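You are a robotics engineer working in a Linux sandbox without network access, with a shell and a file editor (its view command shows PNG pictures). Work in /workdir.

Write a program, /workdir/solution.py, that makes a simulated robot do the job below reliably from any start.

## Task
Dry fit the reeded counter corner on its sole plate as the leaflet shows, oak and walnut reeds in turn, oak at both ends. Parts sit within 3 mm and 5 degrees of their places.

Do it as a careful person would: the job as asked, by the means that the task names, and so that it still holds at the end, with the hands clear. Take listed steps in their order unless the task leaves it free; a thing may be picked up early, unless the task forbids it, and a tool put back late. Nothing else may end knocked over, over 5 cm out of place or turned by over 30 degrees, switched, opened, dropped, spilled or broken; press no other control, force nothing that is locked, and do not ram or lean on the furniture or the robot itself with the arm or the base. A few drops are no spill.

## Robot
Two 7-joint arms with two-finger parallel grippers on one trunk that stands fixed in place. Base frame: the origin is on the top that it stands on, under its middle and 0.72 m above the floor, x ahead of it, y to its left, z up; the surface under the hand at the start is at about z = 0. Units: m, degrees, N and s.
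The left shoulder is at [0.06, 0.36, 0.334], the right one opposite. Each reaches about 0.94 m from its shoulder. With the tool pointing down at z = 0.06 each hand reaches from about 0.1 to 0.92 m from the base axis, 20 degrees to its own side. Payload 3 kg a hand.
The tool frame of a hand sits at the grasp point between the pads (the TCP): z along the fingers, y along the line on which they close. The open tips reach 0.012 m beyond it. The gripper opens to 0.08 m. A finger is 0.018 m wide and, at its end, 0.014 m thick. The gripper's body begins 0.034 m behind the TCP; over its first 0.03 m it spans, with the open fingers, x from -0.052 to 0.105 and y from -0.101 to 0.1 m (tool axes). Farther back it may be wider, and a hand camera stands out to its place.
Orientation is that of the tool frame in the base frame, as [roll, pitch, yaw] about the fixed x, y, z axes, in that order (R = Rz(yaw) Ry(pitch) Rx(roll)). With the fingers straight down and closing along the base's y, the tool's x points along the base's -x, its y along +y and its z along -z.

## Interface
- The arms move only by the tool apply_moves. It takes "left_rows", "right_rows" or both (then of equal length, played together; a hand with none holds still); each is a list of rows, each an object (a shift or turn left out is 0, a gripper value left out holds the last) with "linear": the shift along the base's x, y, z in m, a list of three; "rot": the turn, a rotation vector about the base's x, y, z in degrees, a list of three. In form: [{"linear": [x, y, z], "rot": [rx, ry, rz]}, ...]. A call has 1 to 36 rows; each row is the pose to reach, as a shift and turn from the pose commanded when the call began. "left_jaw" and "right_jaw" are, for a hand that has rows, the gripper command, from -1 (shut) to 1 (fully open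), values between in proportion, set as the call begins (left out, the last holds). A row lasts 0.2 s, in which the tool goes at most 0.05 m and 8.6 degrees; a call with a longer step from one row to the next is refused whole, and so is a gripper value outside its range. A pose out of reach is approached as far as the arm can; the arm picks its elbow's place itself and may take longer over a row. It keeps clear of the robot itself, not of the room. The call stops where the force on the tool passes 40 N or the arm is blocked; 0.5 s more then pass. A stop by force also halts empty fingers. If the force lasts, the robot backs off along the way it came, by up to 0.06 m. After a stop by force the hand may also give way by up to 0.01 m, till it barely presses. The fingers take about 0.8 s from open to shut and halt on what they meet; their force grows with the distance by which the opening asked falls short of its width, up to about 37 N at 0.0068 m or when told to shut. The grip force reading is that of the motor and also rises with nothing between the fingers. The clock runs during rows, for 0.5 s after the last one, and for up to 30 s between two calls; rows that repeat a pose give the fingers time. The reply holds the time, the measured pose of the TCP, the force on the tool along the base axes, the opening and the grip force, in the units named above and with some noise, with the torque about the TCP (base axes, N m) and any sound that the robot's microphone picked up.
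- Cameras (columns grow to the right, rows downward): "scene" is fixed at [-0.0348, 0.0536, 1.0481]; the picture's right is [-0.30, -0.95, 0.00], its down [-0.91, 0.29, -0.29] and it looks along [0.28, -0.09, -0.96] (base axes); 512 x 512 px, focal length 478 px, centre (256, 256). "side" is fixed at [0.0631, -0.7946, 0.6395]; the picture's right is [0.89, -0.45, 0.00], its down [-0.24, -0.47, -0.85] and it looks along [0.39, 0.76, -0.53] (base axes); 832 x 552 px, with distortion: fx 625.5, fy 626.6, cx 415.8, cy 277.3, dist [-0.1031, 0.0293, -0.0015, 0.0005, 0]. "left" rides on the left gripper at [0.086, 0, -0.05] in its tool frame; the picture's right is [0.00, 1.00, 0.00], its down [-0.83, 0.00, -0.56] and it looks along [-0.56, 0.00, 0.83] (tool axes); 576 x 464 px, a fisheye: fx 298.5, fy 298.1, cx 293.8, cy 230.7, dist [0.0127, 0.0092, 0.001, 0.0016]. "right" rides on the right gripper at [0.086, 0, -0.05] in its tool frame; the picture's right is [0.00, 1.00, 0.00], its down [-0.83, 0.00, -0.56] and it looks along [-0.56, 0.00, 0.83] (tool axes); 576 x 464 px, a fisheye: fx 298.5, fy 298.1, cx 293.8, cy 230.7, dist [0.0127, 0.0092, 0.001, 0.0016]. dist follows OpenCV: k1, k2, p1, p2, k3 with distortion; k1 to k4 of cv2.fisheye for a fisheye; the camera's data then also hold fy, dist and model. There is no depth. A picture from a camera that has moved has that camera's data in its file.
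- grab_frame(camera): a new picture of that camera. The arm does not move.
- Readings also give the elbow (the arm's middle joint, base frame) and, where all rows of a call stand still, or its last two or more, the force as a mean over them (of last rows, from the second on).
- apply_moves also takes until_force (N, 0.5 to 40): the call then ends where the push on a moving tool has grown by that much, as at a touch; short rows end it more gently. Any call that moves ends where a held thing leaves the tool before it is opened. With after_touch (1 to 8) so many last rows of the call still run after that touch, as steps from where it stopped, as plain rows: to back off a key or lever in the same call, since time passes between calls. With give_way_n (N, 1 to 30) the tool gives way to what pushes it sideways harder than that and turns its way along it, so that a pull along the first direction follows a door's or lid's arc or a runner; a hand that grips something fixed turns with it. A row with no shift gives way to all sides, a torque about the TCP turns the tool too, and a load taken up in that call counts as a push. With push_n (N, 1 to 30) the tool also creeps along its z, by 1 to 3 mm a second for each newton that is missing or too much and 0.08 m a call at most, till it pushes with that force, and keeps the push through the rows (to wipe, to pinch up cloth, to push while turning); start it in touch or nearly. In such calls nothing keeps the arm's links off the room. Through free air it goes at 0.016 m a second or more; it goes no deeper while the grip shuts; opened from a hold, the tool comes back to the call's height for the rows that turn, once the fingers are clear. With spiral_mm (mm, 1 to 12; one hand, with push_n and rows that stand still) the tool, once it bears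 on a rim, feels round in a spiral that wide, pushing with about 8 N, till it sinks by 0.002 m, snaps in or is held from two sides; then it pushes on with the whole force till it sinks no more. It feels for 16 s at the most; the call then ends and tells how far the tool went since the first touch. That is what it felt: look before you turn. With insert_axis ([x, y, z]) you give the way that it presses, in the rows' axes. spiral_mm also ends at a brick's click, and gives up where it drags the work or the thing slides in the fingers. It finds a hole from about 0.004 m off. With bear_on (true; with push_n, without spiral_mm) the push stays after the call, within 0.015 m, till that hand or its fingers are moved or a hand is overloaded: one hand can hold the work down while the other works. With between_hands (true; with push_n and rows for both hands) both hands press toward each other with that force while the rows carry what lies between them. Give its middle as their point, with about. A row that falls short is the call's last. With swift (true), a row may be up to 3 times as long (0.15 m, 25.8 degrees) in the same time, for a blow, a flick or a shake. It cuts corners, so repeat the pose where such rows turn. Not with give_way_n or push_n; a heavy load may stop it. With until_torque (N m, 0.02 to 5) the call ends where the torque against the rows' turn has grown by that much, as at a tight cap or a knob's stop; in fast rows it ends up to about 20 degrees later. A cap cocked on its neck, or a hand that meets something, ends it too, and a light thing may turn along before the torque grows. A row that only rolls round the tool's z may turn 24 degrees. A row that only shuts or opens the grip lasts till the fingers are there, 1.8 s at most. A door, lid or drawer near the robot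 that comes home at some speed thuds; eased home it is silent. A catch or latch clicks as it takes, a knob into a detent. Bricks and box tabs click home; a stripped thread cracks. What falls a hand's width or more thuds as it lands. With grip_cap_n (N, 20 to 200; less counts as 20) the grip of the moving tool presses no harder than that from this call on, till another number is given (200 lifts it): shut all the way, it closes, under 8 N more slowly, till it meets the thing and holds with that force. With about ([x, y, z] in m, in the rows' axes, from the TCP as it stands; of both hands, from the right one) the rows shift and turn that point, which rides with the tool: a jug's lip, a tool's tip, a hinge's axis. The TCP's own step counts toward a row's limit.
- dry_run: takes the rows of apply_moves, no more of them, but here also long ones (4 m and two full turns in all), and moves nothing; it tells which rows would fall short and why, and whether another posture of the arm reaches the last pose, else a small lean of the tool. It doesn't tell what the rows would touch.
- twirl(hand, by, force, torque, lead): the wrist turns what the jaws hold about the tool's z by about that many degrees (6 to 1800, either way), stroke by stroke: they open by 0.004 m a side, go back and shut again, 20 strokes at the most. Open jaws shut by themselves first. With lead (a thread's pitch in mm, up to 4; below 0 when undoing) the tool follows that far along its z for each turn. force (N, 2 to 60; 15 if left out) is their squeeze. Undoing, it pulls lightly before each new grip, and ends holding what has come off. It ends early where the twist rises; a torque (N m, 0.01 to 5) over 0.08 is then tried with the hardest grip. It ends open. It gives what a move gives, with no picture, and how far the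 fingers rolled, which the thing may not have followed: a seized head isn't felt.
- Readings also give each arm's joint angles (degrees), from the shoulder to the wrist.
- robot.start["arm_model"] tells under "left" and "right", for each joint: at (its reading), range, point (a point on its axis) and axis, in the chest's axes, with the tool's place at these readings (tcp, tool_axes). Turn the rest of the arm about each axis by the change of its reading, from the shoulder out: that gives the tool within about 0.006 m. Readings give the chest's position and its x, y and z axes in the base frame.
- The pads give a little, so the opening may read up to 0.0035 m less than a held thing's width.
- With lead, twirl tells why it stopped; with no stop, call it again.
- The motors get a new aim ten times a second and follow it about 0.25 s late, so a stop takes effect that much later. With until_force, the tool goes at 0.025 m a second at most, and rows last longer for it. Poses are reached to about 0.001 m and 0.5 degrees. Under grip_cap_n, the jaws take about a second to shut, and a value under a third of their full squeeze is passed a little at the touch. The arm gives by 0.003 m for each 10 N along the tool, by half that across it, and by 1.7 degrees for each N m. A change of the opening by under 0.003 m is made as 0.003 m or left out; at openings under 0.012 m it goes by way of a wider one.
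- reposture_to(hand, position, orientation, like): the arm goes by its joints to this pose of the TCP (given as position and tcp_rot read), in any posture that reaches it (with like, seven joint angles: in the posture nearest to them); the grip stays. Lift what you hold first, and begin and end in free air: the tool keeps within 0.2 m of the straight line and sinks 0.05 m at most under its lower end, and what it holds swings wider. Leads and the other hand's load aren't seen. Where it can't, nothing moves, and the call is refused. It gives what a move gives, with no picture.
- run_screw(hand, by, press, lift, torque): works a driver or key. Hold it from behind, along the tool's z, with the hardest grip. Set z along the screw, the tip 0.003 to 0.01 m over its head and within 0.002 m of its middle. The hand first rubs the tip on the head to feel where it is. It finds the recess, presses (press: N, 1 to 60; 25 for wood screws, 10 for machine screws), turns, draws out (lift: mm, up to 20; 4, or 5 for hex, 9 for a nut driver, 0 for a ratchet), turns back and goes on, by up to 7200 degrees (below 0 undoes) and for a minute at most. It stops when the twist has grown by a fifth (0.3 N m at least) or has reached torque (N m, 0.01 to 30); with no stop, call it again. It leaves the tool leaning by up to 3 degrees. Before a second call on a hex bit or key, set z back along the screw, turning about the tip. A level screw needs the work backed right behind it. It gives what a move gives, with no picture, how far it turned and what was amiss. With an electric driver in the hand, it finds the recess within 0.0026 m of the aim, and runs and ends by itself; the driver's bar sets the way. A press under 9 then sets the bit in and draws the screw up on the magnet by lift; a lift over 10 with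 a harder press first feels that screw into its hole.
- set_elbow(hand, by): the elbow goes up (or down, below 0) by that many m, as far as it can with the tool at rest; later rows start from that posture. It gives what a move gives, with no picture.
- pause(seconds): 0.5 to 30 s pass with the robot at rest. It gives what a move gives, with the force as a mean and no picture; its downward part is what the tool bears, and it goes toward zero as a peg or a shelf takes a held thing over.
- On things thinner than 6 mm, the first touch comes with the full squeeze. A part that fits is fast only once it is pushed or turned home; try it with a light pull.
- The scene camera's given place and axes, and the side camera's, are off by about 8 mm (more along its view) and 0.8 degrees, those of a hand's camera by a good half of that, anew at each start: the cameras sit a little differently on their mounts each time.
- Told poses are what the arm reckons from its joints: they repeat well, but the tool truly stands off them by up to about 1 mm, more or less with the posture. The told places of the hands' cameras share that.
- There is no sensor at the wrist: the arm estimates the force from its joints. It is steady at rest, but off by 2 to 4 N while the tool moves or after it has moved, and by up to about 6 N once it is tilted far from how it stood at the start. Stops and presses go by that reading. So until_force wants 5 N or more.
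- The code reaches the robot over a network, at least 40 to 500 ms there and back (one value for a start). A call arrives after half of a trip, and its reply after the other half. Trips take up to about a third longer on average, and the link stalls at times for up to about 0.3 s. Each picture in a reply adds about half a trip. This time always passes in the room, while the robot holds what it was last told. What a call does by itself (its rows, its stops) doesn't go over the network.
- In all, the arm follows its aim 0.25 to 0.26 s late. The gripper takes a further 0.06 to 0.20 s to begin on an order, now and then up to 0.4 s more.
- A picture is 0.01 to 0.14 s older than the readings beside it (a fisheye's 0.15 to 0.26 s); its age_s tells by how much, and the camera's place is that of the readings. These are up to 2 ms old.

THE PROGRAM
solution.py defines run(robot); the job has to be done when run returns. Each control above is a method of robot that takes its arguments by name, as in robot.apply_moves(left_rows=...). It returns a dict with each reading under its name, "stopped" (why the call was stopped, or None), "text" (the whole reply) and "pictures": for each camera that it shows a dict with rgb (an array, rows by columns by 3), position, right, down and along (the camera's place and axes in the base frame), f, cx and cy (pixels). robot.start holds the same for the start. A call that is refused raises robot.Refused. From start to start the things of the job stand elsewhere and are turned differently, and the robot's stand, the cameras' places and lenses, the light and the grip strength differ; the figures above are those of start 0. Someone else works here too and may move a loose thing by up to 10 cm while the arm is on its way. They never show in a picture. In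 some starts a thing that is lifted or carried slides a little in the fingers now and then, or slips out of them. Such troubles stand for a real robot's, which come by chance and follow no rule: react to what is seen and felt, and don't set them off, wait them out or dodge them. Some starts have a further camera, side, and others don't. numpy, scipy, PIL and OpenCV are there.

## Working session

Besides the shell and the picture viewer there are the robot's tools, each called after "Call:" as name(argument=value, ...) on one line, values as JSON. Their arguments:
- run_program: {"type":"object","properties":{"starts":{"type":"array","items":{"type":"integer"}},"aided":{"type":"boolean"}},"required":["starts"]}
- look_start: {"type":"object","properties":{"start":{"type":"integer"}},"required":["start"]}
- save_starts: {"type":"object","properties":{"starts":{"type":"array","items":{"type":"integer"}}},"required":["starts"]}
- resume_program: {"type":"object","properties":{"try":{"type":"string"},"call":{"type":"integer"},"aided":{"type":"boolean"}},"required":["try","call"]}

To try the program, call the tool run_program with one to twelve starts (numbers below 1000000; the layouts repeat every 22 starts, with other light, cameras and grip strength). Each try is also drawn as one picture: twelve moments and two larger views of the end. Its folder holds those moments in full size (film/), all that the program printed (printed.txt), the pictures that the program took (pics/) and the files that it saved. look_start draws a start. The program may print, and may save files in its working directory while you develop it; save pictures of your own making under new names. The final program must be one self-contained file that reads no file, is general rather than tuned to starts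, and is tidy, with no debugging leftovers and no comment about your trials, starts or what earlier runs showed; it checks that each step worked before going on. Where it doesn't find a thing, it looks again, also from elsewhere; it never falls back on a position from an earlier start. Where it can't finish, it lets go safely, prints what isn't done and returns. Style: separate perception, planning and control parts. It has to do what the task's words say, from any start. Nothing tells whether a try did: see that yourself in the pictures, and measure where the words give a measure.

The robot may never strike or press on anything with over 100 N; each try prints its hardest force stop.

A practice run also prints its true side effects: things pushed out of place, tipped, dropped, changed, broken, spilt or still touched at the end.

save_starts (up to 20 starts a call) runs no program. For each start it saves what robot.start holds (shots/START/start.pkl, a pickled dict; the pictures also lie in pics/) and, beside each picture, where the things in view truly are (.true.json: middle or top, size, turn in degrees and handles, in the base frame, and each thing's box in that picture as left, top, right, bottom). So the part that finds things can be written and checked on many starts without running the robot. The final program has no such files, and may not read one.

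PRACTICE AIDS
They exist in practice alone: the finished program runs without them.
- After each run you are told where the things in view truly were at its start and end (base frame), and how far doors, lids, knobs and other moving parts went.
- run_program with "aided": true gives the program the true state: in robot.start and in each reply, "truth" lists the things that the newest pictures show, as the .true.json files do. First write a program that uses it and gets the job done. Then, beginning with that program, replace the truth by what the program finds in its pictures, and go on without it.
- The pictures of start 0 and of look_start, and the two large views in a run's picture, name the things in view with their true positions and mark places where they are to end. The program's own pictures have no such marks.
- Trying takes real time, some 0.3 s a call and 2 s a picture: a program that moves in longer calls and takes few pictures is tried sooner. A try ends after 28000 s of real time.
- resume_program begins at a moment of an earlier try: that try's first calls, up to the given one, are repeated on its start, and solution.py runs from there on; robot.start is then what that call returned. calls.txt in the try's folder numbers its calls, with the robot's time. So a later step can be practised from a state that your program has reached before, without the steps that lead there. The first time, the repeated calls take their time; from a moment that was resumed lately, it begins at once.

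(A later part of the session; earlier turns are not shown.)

View /workdir/runs/009_start3/film.png

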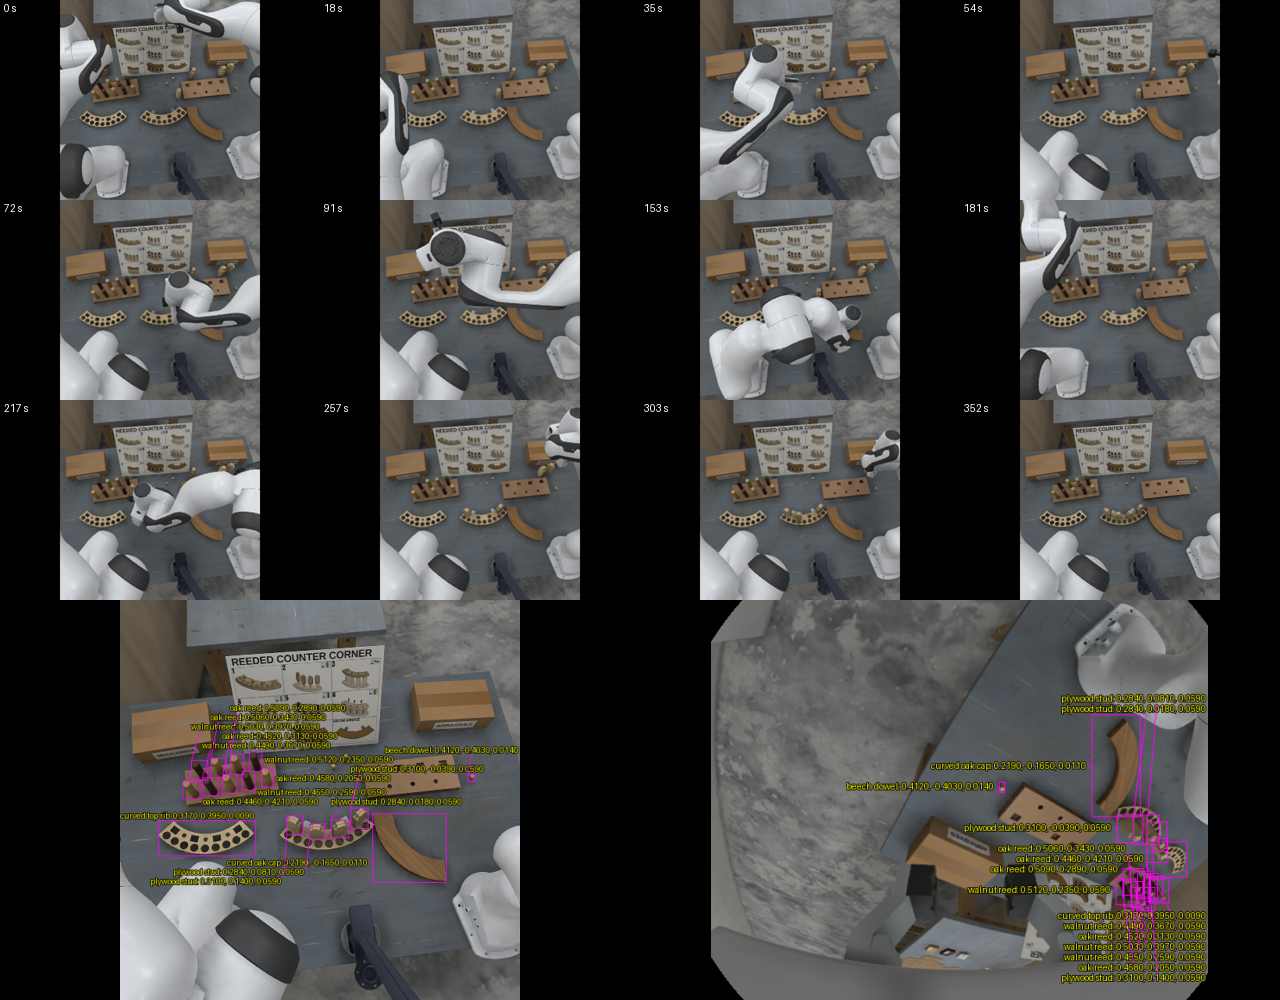

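```bash
cd /workdir; ls; wc -l src/*.py; cat build.sh dev.sh hook_dev.py
```

```text
build.sh
cam.py
col.pkl
col.py
data.py
dev.sh
hook_collect.py
hook_dev.py
kin.py
meas.py
o1.txt
o2.txt
par.sh
pics
plane.py
probe_lib.py
prof
runs
shots
sol.py
solution.py
src
start0
t1.py
t10.py
t11.py
t12.py
t13.py
t14.py
t15.py
t2.py
t3.py
t4.py
t5.py
t6.py
t7.py
t8.py
t9.py
tr.py
v
   229 src/00_geometry.py
   412 src/10_models.py
   272 src/20_perception.py
   281 src/30_search.py
    76 src/35_room.py
   145 src/40_motion.py
   326 src/50_transfer.py
   397 src/60_control.py
    80 src/70_job.py
  2218 total
#!/bin/sh
cd /workdir; cat src/*.py > sol.py
if [ "$1" = final ]; then cp sol.py solution.py; elif [ -n "$1" ]; then cat sol.py "$1" > solution.py; fi
#!/bin/sh
# dev.sh 'python config line' : build solution.py with the development hook
cd /workdir; ./build.sh; python3 - "$1" <<'PY'
import sys
open('solution.py','w').write(open('sol.py').read()+open('hook_dev.py').read().replace('#CONFIG',sys.argv[1]))
PY
python3 -c "import ast;ast.parse(open('/workdir/solution.py').read())"


# ---- development hook ----
import pickle as _pk, time as _tm, os as _os, traceback as _tb, sys as _sys
np.set_printoptions(suppress=True, precision=2, linewidth=200)
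_RESUME = None
_STOP = None
#CONFIG
_N = [0]; _RAW = []; _T0 = _tm.time(); _J = []
_LOG = open('log.txt', 'w')
def _log(*a):
    print('[%d %ds]' % (_N[0], _tm.time() - _T0), *a, file=_LOG, flush=True)
def _mm(frame): 
    t = untwist(frame); return np.r_[t[:3] * 1e3, np.degrees(t[3:])]
def _dd(a, b, mid=None):
    t = difference(a, b)
    if mid is not None: t[:3] = carry(b @ inverse(a), mid) - mid
    return np.r_[t[:3] * 1e3, np.degrees(t[3:])]
_SH = {s.name: s for s in list(STOCK) + [PLATE]}
def _dump_things(ts): return [(t.shape.name, t.pose, SLOTS.index(t.slot) if t.slot else None) for t in ts]
def _load_things(ts): return [Thing(_SH[n], p, SLOTS[k] if k is not None else None) for n, p, k in ts]
class _Robot:
    def __init__(s, r):
        s.r = r; s.Refused = r.Refused; s.start = dict(r.start)
    def __getattr__(s, name):
        f = getattr(s.r, name)
        def g(**k):
            _N[0] += 1
            try: out = f(**k)
            except s.Refused as e:
                _log('REFUSED', name, str(e)[:200]); raise
            if name == 'apply_moves':
                h = 'left' if 'left_rows' in k else 'right'
                if out['stopped'] or 'until_force' in k or 'push_n' in k or 'short' in out['text']:
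                    _log('   move', h, 'F', np.array(out[h + '_ft_force']), 'w %.1f' % (out[h + '_grip_width'] * 1e3), 'z %.1f' % (out[h + '_position'][2] * 1e3), 'stop:', out['stopped'], out['text'][:260] if 'short' in out['text'] else '')
            elif out.get('stopped'): _log('   ', name, 'stop:', out['stopped'])
            if name == 'grab_frame': s.last = out['pictures'][k['camera']]; s.truth = out.get('truth')
            return out
        return g
def _wrap(owner, name, after):
    f = getattr(owner, name) if not isinstance(owner, dict) else owner[name]
    def g(*a, **k):
        t = _tm.time(); out = f(*a, **k); after(out, _tm.time() - t, *a, **k); return out
    if isinstance(owner, dict): owner[name] = g
    else: setattr(owner, name, g)
def _saw(view, dt, rig, arm):
    tag = _sys._getframe(2).f_code.co_name; view.no = len(_RAW); _RAW.append(1)
    _pk.dump(dict(tag=tag, call=_N[0], hand=arm.hand, rgb=rig.robot.last, opening=arm.opening, robot=(view.robot.frames, view.robot.halves), error=arm.lens.error, bench=arm.lens.bench_colour,
                  things=_dump_things(rig.room.things), load=_dump_things([arm.load] if arm.load else []), truth=rig.robot.truth), open('view%03d.pkl' % view.no, 'wb'))
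_wrap(Rig, 'look', _saw)
_wrap(Planner, 'next_move', lambda m, dt, *a: _log('PLAN %.0fs' % dt, m and '%s %s %s -> %s cost %.1f/%.1f/%.1f lean %d open %d' % (m.hand, m.thing.shape.name, m.thing.middle * 1e3, 'drag' if not m.placing else 'slot%d' % SLOTS.index(m.placing.goal.slot) if m.placing.goal.slot else m.placing.goal.middle * 1e3, m.grip.cost, m.reach.cost, m.placing.cost if m.placing else 0, lean_of(m.grip.tool), m.grip.opening * 1e3)))
_wrap(globals(), 'fit_load', lambda f, dt, v, l: _log('  load v%d' % v.no, _mm(f.pose @ inverse(l.pose)), 'sup %.2f n %d' % (f.support, f.count)))
_wrap(globals(), 'guide_offset', lambda o, dt, v, g, b: _log('  guide', None if o is None else _dd(g.pose, o @ g.pose, g.middle)))
_wrap(globals(), 'examine', lambda f, dt, vs, t, *a: _sys._getframe(2).f_code.co_name in ('_spot', 'is_gone') and _log('  ', _sys._getframe(2).f_code.co_name, t.shape.name, 'v%d' % vs[-1].no, _dd(t.pose, f.pose, t.middle), 'sup %.2f n %d' % (f.support, f.count)))
_wrap(Scout, '_recount', lambda o, dt, s, *a: _log('RECOUNT %.0fs lacking' % dt, {k.name: s.room.lacking(k) for k in STOCK if s.room.lacking(k)}))
_mi = Mishap.__init__
def _mi2(s, *a): _mi(s, *a); _log('MISHAP', *a)
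Mishap.__init__ = _mi2
_st = Job._step
def _st2(job):
    a = job.rig.arms
    _pk.dump(dict(things=_dump_things(job.room.things), surveyed=job.room.surveyed, tours=job.scout.tours, hand=job.arm.hand, doubts=job.doubts, start={k: v for k, v in job.robot.start.items() if k != 'pictures'},
                  arms={h: (x.lens and x.lens.__dict__, x.bias, _dump_things([x.load] if x.load else [])) for h, x in a.items()}, readings={k: v for k, v in job.arm.readings.items() if k != 'pictures'}), open('state%d.pkl' % _N[0], 'wb'))
    if _STOP and _STOP(job): return False
    return _st(job)
Job._step = _st2
def run(robot):
    robot = _Robot(robot)
    if _RESUME:
        d = _pk.load(open('/workdir/runs/%s/state%d.pkl' % _RESUME, 'rb')); _N[0] = _RESUME[1]
        robot.start = {**d['start'], **d['readings'], 'arm_model': d['start']['arm_model']}
    job = Job(robot)
    if _RESUME:
        job.room.things[:] = _load_things(d['things']); job.room.surveyed = d['surveyed']; job.scout.tours = d['tours']; job.arm = job.rig.arms[d['hand']]; job.doubts = d['doubts']
        for h, (lens, bias, load) in d['arms'].items():
            x = job.rig.arms[h]; x.lens = Lens.__new__(Lens); x.lens.__dict__.update(lens); x.bias = bias; x.load = first(_load_things(load))
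    if _RESUME:
        _g = Arm.glide; _c = [2]
        def _skip(s, *a, **k):
            if _c[0] > 0: _c[0] -= 1; return False
            return _g(s, *a, **k)
        Arm.glide = _skip
    try:
        job.work(); job.withdraw(); job.report()
    except Exception:
        _log(_tb.format_exc()); print(_tb.format_exc()[-600:])
    _log('END open', len(job.room.open_slots()))
```

```bash
cd /workdir; cat src/00_geometry.py src/10_models.py
```

```text
"""Dry fit the reeded counter corner on its sole plate.

The leaflet's order is kept: four studs, the top rib, five oak reeds, four
walnut reeds, three dowels, the cap.

The file has five parts: geometry, the models of the things and of the robot,
perception, planning and control. The job at the end ties them together.
Lengths are in metres; a pose is a 4 x 4 matrix in the base frame.
"""
import heapq
import itertools
from dataclasses import dataclass, replace
from functools import lru_cache, partial

import cv2
import numpy as np
from scipy.ndimage import gaussian_filter1d, maximum_filter
from scipy.spatial.transform import Rotation

# =============================================================================
# Geometry
# =============================================================================

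MM = 0.001
EYE = np.eye(4)
UP = np.array([0.0, 0.0, 1.0])


def pose(position, rotation=None):
    out = np.eye(4)
    out[:3, 3] = position
    if rotation is not None:
        out[:3, :3] = rotation
    return out


def shift(x=0.0, y=0.0, z=0.0):
    return pose((x, y, z))


def turn(axis, degrees):
    """A turn about "x", "y" or "z"."""
    a, b = {"x": (1, 2), "y": (2, 0), "z": (0, 1)}[axis]
    out = np.eye(4)
    out[a, a] = out[b, b] = np.cos(np.radians(degrees))
    out[b, a] = np.sin(np.radians(degrees))
    out[a, b] = -out[b, a]
    return out


def twist(step):
    """The pose given by a shift (first three) and a rotation vector (last three)."""
    return pose(step[:3], Rotation.from_rotvec(step[3:]).as_matrix())


def untwist(frame):
    return np.r_[frame[:3, 3], Rotation.from_matrix(frame[:3, :3]).as_rotvec()]


def inverse(frame):
    return pose(-frame[:3, :3].T @ frame[:3, 3], frame[:3, :3].T)


def carry(frame, points):
    return np.asarray(points) @ frame[:3, :3].T + frame[:3, 3]


def raised(frame, height):
    return shift(z=height) @ frame


def difference(start, end):
    """The shift and rotation vector, in base axes, that lead from one pose to another."""
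    spin = cv2.Rodrigues(end[:3, :3] @ start[:3, :3].T)[0][:, 0]
    return np.r_[end[:3, 3] - start[:3, 3], spin]


def between(start, end, share):
    """The pose that lies a share of the way from one pose to another."""
    step = share * difference(start, end)
    return pose(start[:3, 3] + step[:3], Rotation.from_rotvec(step[3:]).as_matrix() @ start[:3, :3])


def tipped(frame, centre, start, end):
    """A pose after the least turn about a centre that takes one direction to another."""
    spin = Rotation.align_vectors([end], [start])[0].as_matrix()
    return pose(centre, spin) @ pose(-centre) @ frame


def heading(frame, column=0):
    return np.degrees(np.arctan2(frame[1, column], frame[0, column]))


def lean_of(frame):
    """Degrees between a pose's z axis and the vertical, either way up."""
    return np.degrees(np.arccos(min(1.0, abs(frame[2, 2]))))


def dot(a, b):
    return np.einsum("...i,...i->...", a, b)


def cross(a, b):
    after, last = [1, 2, 0], [2, 0, 1]
    return a[..., after] * b[..., last] - a[..., last] * b[..., after]


def length(vectors):
    return np.sqrt(dot(vectors, vectors))


def unit(vectors):
    return vectors / (length(vectors)[..., None] + 1e-12)


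def times(matrices, vectors):
    return (matrices @ np.asarray(vectors)[..., None])[..., 0]


def ramp(values, low, high):
    return np.clip((values - low) / (high - low), 0.0, 1.0)


def first(options):
    """The first option that is neither None nor empty."""
    return next(filter(None, options), None)


class Boxes:
    """A set of oriented boxes: a pose and three half sizes each."""

    CORNERS = np.array(list(itertools.product((-1.0, 1.0), repeat=3)))

    def __init__(self, frames=(), halves=()):
        self.frames = np.asarray(frames, float).reshape(-1, 4, 4)
        self.halves = np.asarray(halves, float).reshape(-1, 3)

    @classmethod
    def spanning(cls, *spans):
        """Boxes from (x0, x1, y0, y1, z0, z1) in millimetres."""
        spans = np.array(spans, float).reshape(-1, 3, 2) * MM
        return cls([pose(s.mean(1)) for s in spans], np.abs(spans[..., 1] - spans[..., 0]) / 2)

    @classmethod
    def around(cls, centres, radii):
        return cls([pose(c) for c in centres], np.repeat(radii, 3))

    @classmethod
    def joined(cls, sets):
        sets = [cls()] + list(sets)
        return cls(np.concatenate([s.frames for s in sets]), np.concatenate([s.halves for s in sets]))

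    def __len__(self):
        return len(self.halves)

    def __add__(self, other):
        return Boxes.joined([self, other])

    def __getitem__(self, index):
        return Boxes(self.frames[index], self.halves[index])

    @property
    def centres(self):
        return self.frames[:, :3, 3]

    def placed(self, frames):
        """The set at one pose, or one copy of it for each of many poses."""
        frames = np.reshape(frames, (-1, 1, 4, 4))
        return Boxes(frames @ self.frames, np.tile(self.halves, (len(frames), 1)))

    def grown(self, margin):
        return Boxes(self.frames, self.halves + margin)

    def corners(self):
        return times(self.frames[:, None, :3, :3], self.CORNERS * self.halves[:, None]) + self.centres[:, None]

    def lowest(self):
        return self.centres[:, 2] - dot(np.abs(self.frames[:, 2, :3]), self.halves)

    def distances(self, points):
        """The distance of each point from each box; zero inside."""
        squares = 0.0
        for axis, half in zip(self.frames[:, :3, :3].T, self.halves.T):
            squares = squares + np.maximum(np.abs(points @ axis - dot(axis.T, self.centres)) - half, 0.0) ** 2
        return np.sqrt(squares)

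    def _parting_axes(self, other, pairs):
        """For pairs of boxes: the axes that might part them, and their offset and joint extent along each."""
        i, j = np.nonzero(pairs)
        a = np.swapaxes(self.frames[i, :3, :3], 1, 2)
        b = np.swapaxes(other.frames[j, :3, :3], 1, 2)
        axes = np.concatenate([a, b, cross(a[:, :, None], b[:, None]).reshape(-1, 9, 3)], 1)
        axes = np.where(length(axes)[..., None] > 1e-3, unit(axes), UP)
        extent = (times(np.abs(axes @ np.swapaxes(a, 1, 2)), self.halves[i])
                  + times(np.abs(axes @ np.swapaxes(b, 1, 2)), other.halves[j]))
        return axes, times(axes, other.centres[j] - self.centres[i]), extent

    def gap(self, other, within=0.03):
        """The least gap between two sets, below zero where they overlap, cut off at `within`."""
        _, offset, extent = self._parting_axes(
            other, other.distances(self.centres) - length(self.halves)[:, None] < within)
        return (np.abs(offset) - extent).max(1).min(initial=within)

    def landing(self, other, berth):
        """How far above its place the set, let down from high up, meets the bench or comes within a berth
        to the side of the other boxes. Below zero where it could go on."""
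        apart = length(other.centres[:, :2] - self.centres[:, None, :2])
        axes, offset, extent = self._parting_axes(
            other, apart < length(self.halves)[:, None] + length(other.halves) + berth)
        slope = np.where(np.abs(axes[..., 2]) < 1e-9, 1e-9, axes[..., 2])
        middle, slack = offset / slope, (extent + berth * length(axes[..., :2])) / np.abs(slope)
        low, high = (middle - slack).max(1), (middle + slack).min(1)
        return high[low < high].max(initial=-self.lowest().min())

    def hits(self, origin, rays):
        """How far each unit ray from the origin runs before it enters a box."""
        towards = self.centres - origin
        ray, box = np.nonzero(rays @ towards.T > np.sqrt(np.maximum(
            dot(towards, towards) - dot(self.halves, self.halves), 0)))
        axes = self.frames[:, :3, :3]
        pace = 1.0 / (np.einsum("nj,nji->ni", rays[ray], axes[box]) + 1e-12)
        middle, slack = np.einsum("kj,kji->ki", towards, axes)[box] * pace, self.halves[box] * np.abs(pace)
        enter, leave = (middle - slack).max(1), (middle + slack).min(1)
        out = np.full(len(rays), np.inf)
        struck = (enter < leave) & (enter > 0)
        np.minimum.at(out, ray[struck], enter[struck])
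        return out


# =============================================================================
# Models of the things
# =============================================================================

ARC_INNER, ARC_OUTER, ARC_HALF_ANGLE = 135 * MM, 193 * MM, 45.0
STUD_RADIUS, STUD_ANGLES = 152 * MM, (-36.0, -12.0, 12.0, 36.0)
REED_RADIUS, REED_ANGLES = 177.5 * MM, tuple(9.75 * k for k in range(-4, 5))
DOWEL_RADIUS, DOWEL_ANGLES = 152 * MM, (-24.0, 0.0, 24.0)
PLATE_HEIGHT, RIB_HEIGHT, CAP_HEIGHT = 24 * MM, 18 * MM, 22 * MM
STUD_LENGTH, STUD_WIDTH, STUD_THICKNESS = 102 * MM, 40 * MM, 18 * MM
TENON_LENGTH, TENON_WIDTH = 16 * MM, 22 * MM
REED_LENGTH, REED_WIDTH, REED_DEPTH = 105 * MM, 22 * MM, 18 * MM
DOWEL_LENGTH, DOWEL_WIDTH, DOWEL_DEPTH = 28 * MM, 12 * MM, 14 * MM
PLAY = 0.4 * MM
RACK_HEIGHT, RACK_FLOOR = 26 * MM, 6 * MM
LEAFLET_WIDTH, LEAFLET_LENGTH, LEAFLET_LEAN = 0.422, 0.303, 28.7


@dataclass(eq=False)
class Shape:
    """What a kind of thing looks like and what room it takes.

    `edges` has a row for each sample of an edge: its place, its direction and
    the normals of the two faces that meet there. `rims` marks the samples on
    the border of a top face, which show even where they are no outline.
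    `skin` are points that show its material, the first of them its anchor;
    `halo` are points close by that do not. A `bright` thing is lighter than
    whatever borders on it.
    """
    name: str
    material: str
    edges: np.ndarray
    rims: np.ndarray
    boxes: Boxes
    skin: np.ndarray
    halo: np.ndarray
    spacing: float
    bright: bool = False
    round: bool = False
    size: tuple = (0.0, 0.0, 0.0)


def on_arc(radius, angle, height=0.0):
    """A pose on an arc about the origin, with x along the arc and y toward its centre."""
    return turn("z", angle) @ shift(radius, 0, height) @ turn("z", 90)


def rectangle(width, depth):
    return np.array([[1, 1], [-1, 1], [-1, -1], [1, -1]]) * (width / 2, depth / 2)


def circle(diameter, count=32):
    angles = np.arange(count) * 2 * np.pi / count
    return np.c_[np.cos(angles), np.sin(angles)] * diameter / 2


def sample_edge(start, end, face_a, face_b, spacing):
    count = max(1, round(length(end - start) / spacing))
    return [(start + (end - start) * (k + 0.5) / count, unit(end - start), face_a, face_b) for k in range(count)]


def loft_edges(rings, spacing):
    """The edges of a convex solid given by (polygon, height) rings from its foot to its top."""
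    rings = np.array([np.c_[polygon, np.full(len(polygon), z)] for polygon, z in rings])
    after = np.roll(rings, -1, 1)
    walls = unit(cross(after[:-1] - rings[:-1], rings[1:] - rings[:-1]))
    faces = np.concatenate([np.broadcast_to(-UP, walls[:1].shape), walls, np.broadcast_to(UP, walls[:1].shape)])
    edges = []
    for i, j in np.ndindex(rings.shape[:2]):
        edges += sample_edge(rings[i, j], after[i, j], faces[i + 1, j], faces[i, j], spacing)
        if i < len(walls) and length(rings[i + 1, j] - rings[i, j]) > spacing:
            edges += sample_edge(rings[i, j], rings[i + 1, j], walls[i, j], walls[i, j - 1], spacing)
    return np.array(edges)


def chamfered(section, height, chamfer):
    """Rings of a bar with chamfered ends; section(less) is its polygon, narrower by `less`."""
    end, half = section(2 * chamfer), height / 2
    return [(end, -half), (section(0), chamfer - half), (section(0), half - chamfer), (end, half)]


def lattice(xs, ys, zs):
    return np.array(list(itertools.product(xs, ys, zs)), float)


def bar_points(width, thickness, height):
    """Skin and halo of a bar that lies along z about the origin."""
    across = (0.0, -0.35 * width, 0.35 * width) if width > thickness else (0.0,)
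    skin = lattice(across, [0], np.array([0, -1, 1, -2, 2, -3, 3]) * (height / 2 - 6 * MM) / 3)
    stations, out = np.array([-0.25, 0, 0.25]) * height, np.array([-1, 1])
    halo = np.concatenate([lattice(out * (width / 2 + 6 * MM), [0], stations),
                           lattice([0], out * (thickness / 2 + 6 * MM), stations),
                           lattice([0, 0], [0], out * (height / 2 + 8 * MM))])
    return skin, halo


def rod_shape(name, material, width, height, chamfer):
    spacing = width / 10
    edges = loft_edges(chamfered(lambda less: circle(width - less), height, chamfer), spacing)
    boxes = Boxes([turn("z", a) for a in (0, 60, 120)], [(0.49 * width, 0.26 * width, height / 2)] * 3)
    return Shape(name, material, edges, np.zeros(len(edges), bool), boxes, *bar_points(width, width, height),
                 spacing, round=True, size=(width, width, height))


def stud_shape():
    spacing, half = 2 * MM, STUD_LENGTH / 2 - TENON_LENGTH
    size = (STUD_WIDTH, STUD_THICKNESS, STUD_LENGTH)
    boxes = Boxes([EYE, EYE], [(STUD_WIDTH / 2, STUD_THICKNESS / 2, half),
                               (TENON_WIDTH / 2, STUD_THICKNESS / 2, STUD_LENGTH / 2)])
    body = loft_edges([(rectangle(STUD_WIDTH, STUD_THICKNESS), z) for z in (-half, half)], spacing)
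    tenons = loft_edges(chamfered(lambda less: rectangle(TENON_WIDTH - less, STUD_THICKNESS - less),
                                  STUD_LENGTH, 1.5 * MM), spacing)
    edges = np.concatenate([body[np.abs(body[:, 0, 0]) > TENON_WIDTH / 2], tenons[np.abs(tenons[:, 0, 2]) > half]])
    skin, halo = bar_points(*size)
    return Shape("stud", "plywood", edges, np.zeros(len(edges), bool), boxes, skin[boxes.distances(skin).min(1) == 0],
                 halo, spacing, size=size)


def arc_outline(inner=ARC_INNER, outer=ARC_OUTER, half_angle=ARC_HALF_ANGLE):
    angles = np.radians(np.linspace(-half_angle, half_angle, 61))
    ring = np.c_[np.cos(angles), np.sin(angles)]
    return np.concatenate([ring * outer, ring[::-1] * inner])


def arc_holes(with_dowels):
    holes = [(on_arc(REED_RADIUS, a), circle(REED_WIDTH + 2 * PLAY, 24)) for a in REED_ANGLES]
    holes += [(on_arc(STUD_RADIUS, a), rectangle(TENON_WIDTH + 2 * PLAY, STUD_THICKNESS + 2 * PLAY))
              for a in STUD_ANGLES]
    if with_dowels:
        holes += [(on_arc(DOWEL_RADIUS, a), circle(DOWEL_WIDTH + 2 * PLAY, 16)) for a in DOWEL_ANGLES]
    return [polygon @ frame[:2, :2].T + frame[:2, 3] for frame, polygon in holes]


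def arc_shape(name, material, height, holes=()):
    """A quarter ring; its origin is the ring's centre, level with its underside."""
    spacing, edges = 3 * MM, []
    for polygon in [arc_outline()] + [hole[::-1] for hole in holes]:
        corners = np.c_[polygon, np.full(len(polygon), height)]
        for start, end in zip(corners, np.roll(corners, -1, 0)):
            edges += sample_edge(start, end, UP, unit(cross(end - start, UP)), spacing)
    middle, width = (ARC_INNER + ARC_OUTER) / 2, ARC_OUTER - ARC_INNER
    angles = np.linspace(-40.5, 40.5, 10)
    boxes = Boxes([on_arc(middle, a, height / 2) for a in angles], [(14 * MM, width / 2, height / 2)] * len(angles))

    def spots(radii, angles):
        return np.array([on_arc(r * MM, a, height)[:3, 3] for r in radii for a in angles])

    skin = spots((142, 161), (6, -6, -18, 18, -30, 30, -43, 43))
    halo = np.r_[spots((126, 202), np.linspace(-42, 42, 8)), spots((145, 164, 183), (-48.5, 48.5))]
    return Shape(name, material, np.array(edges), np.ones(len(edges), bool), boxes, skin, halo, spacing,
                 bright=bool(holes), size=(width, width, height))


def face_points(width, depth, height, border):
    """Skin and halo of a level rectangle about the z axis."""
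    steps, out = np.array([0, -0.5, 0.5, -1, 1]), np.array([-1, 1])
    skin = lattice(steps * (width / 2 - border), steps * (depth / 2 - border), [height])
    halo = np.r_[lattice(out * (width / 2 + border), steps * 0.4 * depth, [height]),
                 lattice(steps * 0.4 * width, out * (depth / 2 + border), [height])]
    return skin, halo


def block_shape(name, material, width, depth, height):
    spacing = 5 * MM
    edges = loft_edges([(rectangle(width, depth), z) for z in (0, height)], spacing)
    return Shape(name, material, edges, edges[:, 2, 2] > 0.99,
                 Boxes(shift(z=height / 2), (width / 2, depth / 2, height / 2)),
                 *face_points(width, depth, height, 9 * MM), spacing, size=(width, depth, height))


def leaflet_shape():
    """A board that leans back, toward its x, from the middle of its foot."""
    board = turn("y", LEAFLET_LEAN - 90) @ shift(LEAFLET_LENGTH / 2, 0, -2 * MM)
    flat = block_shape("leaflet", "paper", LEAFLET_LENGTH, LEAFLET_WIDTH, 2 * MM)
    edges = flat.edges[flat.rims] @ board[:3, :3].T
    edges[:, 0] += board[:3, 3]
    skin, halo = (carry(board, points) for points in face_points(LEAFLET_LENGTH, LEAFLET_WIDTH, 2 * MM, 14 * MM))
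    across = np.linspace(-0.45, 0.45, 12) * LEAFLET_WIDTH
    skin = np.r_[lattice([8 * MM], across, [10 * MM]), skin]
    halo = np.r_[lattice([-10 * MM], across, [8 * MM]), halo[halo[:, 2] > 0]]
    return Shape("leaflet", "paper", edges, np.ones(len(edges), bool), flat.boxes.placed(board), skin, halo,
                 flat.spacing, bright=True, size=flat.size)


PLATE = arc_shape("sole plate", "plywood", PLATE_HEIGHT, arc_holes(False))
RIB = arc_shape("top rib", "plywood", RIB_HEIGHT, arc_holes(True))
CAP = arc_shape("cap", "oak board", CAP_HEIGHT)
STUD = stud_shape()
OAK_REED = rod_shape("oak reed", "oak", REED_WIDTH, REED_LENGTH, 2.0 * MM)
WALNUT_REED = rod_shape("walnut reed", "walnut", REED_WIDTH, REED_LENGTH, 2.0 * MM)
DOWEL = rod_shape("dowel", "beech", DOWEL_WIDTH, DOWEL_LENGTH, 1.5 * MM)
RACK = block_shape("rack", "fibreboard", 0.270, 0.110, RACK_HEIGHT)
CARTON = block_shape("carton", "card", 0.230, 0.140, 0.070)
LEAFLET = leaflet_shape()
ARCS, REEDS = (PLATE, RIB, CAP), (OAK_REED, WALNUT_REED)
BARS = (STUD, DOWEL) + REEDS
LOOSE = (RIB, CAP) + BARS
BRACKETS = Boxes([on_arc(ARC_INNER - 12 * MM, a, 10 * MM) for a in (-27, 27)], [(10 * MM, 13 * MM, 10 * MM)] * 2)
STOCK = {LEAFLET: 1, CARTON: 2, RACK: 2, RIB: 1, CAP: 1, OAK_REED: 5, WALNUT_REED: 4, STUD: 4, DOWEL: 3}


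@dataclass(eq=False)
class Slot:
    """A part's place, in the sole plate's frame.

    The part begins to go in at `entry` above its place and may be let go at `drop` above it.
    `guide` is the arc whose holes show the way.
    """
    shape: Shape
    place: np.ndarray
    entry: float
    drop: float
    guide: Shape


def leaflet_steps():
    rib_foot = PLATE_HEIGHT + STUD_LENGTH - 2 * TENON_LENGTH
    rib_top, reed_foot = rib_foot + RIB_HEIGHT, PLATE_HEIGHT - REED_DEPTH
    studs = [Slot(STUD, on_arc(STUD_RADIUS, a, (PLATE_HEIGHT + rib_foot) / 2), TENON_LENGTH, 7 * MM, PLATE)
             for a in sorted(STUD_ANGLES, key=abs, reverse=True)]
    oak, walnut = ([Slot(shape, on_arc(REED_RADIUS, a, reed_foot + REED_LENGTH / 2), rib_top - reed_foot, 50 * MM, RIB)
                    for a in REED_ANGLES[k::2]] for k, shape in enumerate(REEDS))
    dowels = [Slot(DOWEL, on_arc(DOWEL_RADIUS, a, rib_top - DOWEL_DEPTH + DOWEL_LENGTH / 2), DOWEL_DEPTH, 8 * MM, RIB)
              for a in DOWEL_ANGLES]
    return (studs + [Slot(RIB, shift(z=rib_foot), TENON_LENGTH, 5 * MM, PLATE)] + oak + walnut + dowels
            + [Slot(CAP, shift(z=rib_top), DOWEL_LENGTH - DOWEL_DEPTH, 5 * MM, RIB)])


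SLOTS = leaflet_steps()


@dataclass(eq=False)
class Thing:
    """A thing at a pose, and the slot that it has been fitted to, if any."""
    shape: Shape
    pose: np.ndarray
    slot: Slot = None

    @property
    def boxes(self):
        return self.shape.boxes.placed(self.pose)

    @property
    def middle(self):
        return self.boxes.centres.mean(0)

    @property
    def lying(self):
        return self.shape in BARS and lean_of(self.pose) > 20

    def at(self, frame):
        return Thing(self.shape, frame)


def boxes_of(things):
    return Boxes.joined(thing.boxes for thing in things)


# =============================================================================
# Model of the robot
# =============================================================================

HANDS = ("left", "right")
JAW_OPEN = 80 * MM
FINGER_TIP = 12 * MM
TOOL_DOWN = turn("y", 180)
CAMERA_MOUNT = shift(0.0864, 0, -0.0503) @ turn("y", -34.2) @ turn("z", 90)
CAMERA_POST = Boxes.spanning((-60, 58, -56, 56, 0, 110), (-110, 10, -35, 35, 0, 300), (-150, -20, -45, 45, 0, 1000))
PALM = Boxes.spanning((-22, 22, -102, 102, -60, -34), (-33, 33, -104, 104, -110, -60),
                      (-53, -30, -18, 18, -88, -44), (70, 107, -18, 18, -88, -44),
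                      (20, 80, -10, 10, -100, -66), (-46, 46, -100, 100, -160, -110))


@lru_cache(maxsize=256)
def fingers(opening):
    """Both fingers in the tool frame, each as a pad and two steps of its slanting stem."""
    half = opening / 2 / MM
    return Boxes.spanning(*[(-x, x, side * (half + near), side * (half + far), low, high) for side in (-1, 1)
                            for x, near, far, low, high in ((9, 0, 14, -8, 12), (10, 3, 20, -18, -8),
                                                            (11, 3, 27, -34, -18))])


def skew_of(axis):
    x, y, z = axis
    return np.array([[0, -z, y], [z, 0, -x], [-y, x, 0.0]])


def about(axis, angles):
    skew, angles = skew_of(axis), np.asarray(angles)[..., None, None]
    return np.eye(3) + np.sin(angles) * skew + (1 - np.cos(angles)) * (skew @ skew)


def angle_about(axis, start, end):
    return np.arctan2(dot(cross(start, end), axis), dot(start, end) - dot(start, axis) * dot(end, axis))


def two_turns(outer, inner, start, end, branch):
    """The angles about two crossing axes that take one vector to another, inner turn first."""
    cosine, normal = outer @ inner, cross(outer, inner)
    a = (cosine * dot(start, inner) - dot(end, outer)) / (cosine ** 2 - 1)
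    b = (cosine * dot(end, outer) - dot(start, inner)) / (cosine ** 2 - 1)
    c = branch * np.sqrt((dot(start, start) - a * a - b * b - 2 * a * b * cosine) / (normal @ normal))
    midway = a[..., None] * outer + b[..., None] * inner + c[..., None] * normal
    return angle_about(outer, midway, end), angle_about(inner, start, midway)


class ArmModel:
    """Kinematics of one arm, and balls that stand for its links. Joint angles are in radians."""

    def __init__(self, start, hand):
        model = start["arm_model"][hand]
        chest = pose(start["chest position"], np.array(start["chest axes"]).T)
        self.side = 1.0 if hand == "left" else -1.0
        self.zero, self.limits = np.radians(model["at"]), np.radians(model["range"])
        self.axes = unit(np.array(model["axis"]) @ chest[:3, :3].T)
        self.points = carry(chest, model["point"])
        self.tool = chest @ pose(model["tcp"], Rotation.from_matrix(np.array(model["tool_axes"]).T).as_matrix())
        self.shoulder = self.points[1]
        self.screws = np.zeros((7, 4, 4))
        self.screws[:, :3, :3] = [skew_of(axis) for axis in self.axes]
        self.screws[:, :3, 3] = cross(self.points, self.axes)
        self.ball_links, self.ball_centres, self.ball_radii = map(np.array, zip(*self._balls()))
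        links = self.ball_links
        self.ball_pairs = np.nonzero((links[:, None] >= 5) & (links[:, None] - links[None] >= 4))

    def _balls(self):
        shoulder, elbow, wrist = self.points[[1, 3, 5]]
        upper = unit(self.points[2] - shoulder)
        fore = self.axes[4] * np.sign(self.axes[4] @ (wrist - elbow))
        inward = -self.side * self.axes[5]
        balls = [(0, shoulder - UP * d, 0.068) for d in (0.0, 0.06, 0.12, 0.18, 0.24, 0.30)]
        balls += [(0, shoulder - (0.07, 0, 0.30), 0.085)]
        balls += [(1, shoulder + self.axes[1] * d, 0.062) for d in (-0.06, 0.06)]
        balls += [(2, shoulder + upper * d, 0.062) for d in (0.07, 0.14, 0.21)]
        balls += [(3, elbow + self.axes[3] * d, 0.062) for d in (-0.05, 0.05)]
        balls += [(4, wrist - fore * d, 0.06) for d in (0.32, 0.26, 0.21)]
        balls += [(5, wrist - fore * d + inward * 0.075, 0.04) for d in (0.16, 0.11, 0.055, 0.0)]
        balls += [(5, wrist + inward * 0.02, 0.055)]
        balls += [(6, carry(self.tool, (0, 0, -z)), 0.048) for z in (0.14, 0.19, 0.24)]
        balls += [(7, carry(self.tool, (0, y, -0.07)), 0.038) for y in (-0.07, -0.035, 0, 0.035, 0.07)]
        balls += [(7, carry(self.tool, (0.088, 0, -0.066)), 0.025)]
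        balls += [(7, carry(self.tool, (0, y, -0.01)), 0.022) for y in (-0.045, 0.045)]
        return balls

    def _links(self, joints):
        angles = (joints - self.zero)[..., None, None]
        steps = EYE + np.sin(angles) * self.screws + (1 - np.cos(angles)) * (self.screws @ self.screws)
        frames = [np.broadcast_to(EYE, joints.shape[:-1] + (4, 4))]
        for i in range(7):
            frames.append(frames[-1] @ steps[..., i, :, :])
        return np.stack(frames, -3)

    def forward(self, joints):
        return self._links(joints)[..., 7, :, :] @ self.tool

    def balls(self, joints):
        frames = self._links(joints)[..., self.ball_links, :, :]
        return times(frames[..., :3, :3], self.ball_centres) + frames[..., :3, 3]

    def own_gap(self, joints):
        """The least gap between the arm's far and near links."""
        centres, (i, j) = self.balls(joints), self.ball_pairs
        return (length(centres[..., i, :] - centres[..., j, :]) - self.ball_radii[i] - self.ball_radii[j]).min(-1)

    def margins(self, joints):
        return np.degrees(np.minimum(joints - self.limits[:, 0], self.limits[:, 1] - joints))

    def postures(self, tool, count=80):
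        """All postures that reach a tool pose, found by sweeping the last joint."""
        shoulder, elbow, wrist, axes = *self.points[[1, 3, 5]], self.axes
        motion = tool @ inverse(self.tool)
        t7 = np.linspace(*self.limits[6], count) - self.zero[6]
        r7 = about(axes[6], t7)
        seen = times(r7, carry(inverse(motion), shoulder) - self.points[6]) + self.points[6] - wrist
        upper, fore = shoulder - elbow, wrist - elbow
        found = []
        with np.errstate(invalid="ignore"):
            bend = np.arccos((upper @ upper + fore @ fore - dot(seen, seen)) / (2 * length(upper) * length(fore)))
            now = angle_about(axes[3], upper, fore)
            t4 = np.sign(now) * bend - now
            for wrist_branch, shoulder_branch in itertools.product((1, -1), repeat=2):
                t6, t5 = two_turns(axes[5], axes[4], times(about(axes[3], -t4), upper) - fore, seen, wrist_branch)
                outer = about(axes[3], t4) @ about(axes[4], -t5) @ about(axes[5], -t6) @ r7
                inner = motion[:3, :3] @ np.swapaxes(outer, 1, 2)
                t1, t2 = two_turns(axes[0], axes[1], axes[2], inner @ axes[2], shoulder_branch)
                left = np.swapaxes(about(axes[0], t1) @ about(axes[1], t2), 1, 2) @ inner
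                t3 = angle_about(axes[2], axes[3], left @ axes[3])
                found.append(np.c_[t1, t2, t3, t4, -t5, -t6, t7] + self.zero)
            middle = self.limits.mean(1)
            found = (np.concatenate(found) - middle + np.pi) % (2 * np.pi) - np.pi + middle
            return found[self.margins(found).min(1) > 0]

    def follow(self, joints, tools):
        """The postures of least motion along a row of tool poses, or None where it loses them."""
        track = []
        for tool in tools:
            for _ in range(8):
                links = self._links(joints)
                now = links[7] @ self.tool
                error = difference(now, tool)
                if length(error) < 5e-4:
                    break
                axes = times(links[:7, :3, :3], self.axes)
                points = times(links[:7, :3, :3], self.points) + links[:7, :3, 3]
                jacobian = np.c_[cross(axes, now[:3, 3] - points), axes].T
                joints = joints + jacobian.T @ np.linalg.solve(jacobian @ jacobian.T + 1e-5 * np.eye(6), error)
            else:
                return None
            track.append(joints)
        return np.array(track)
```

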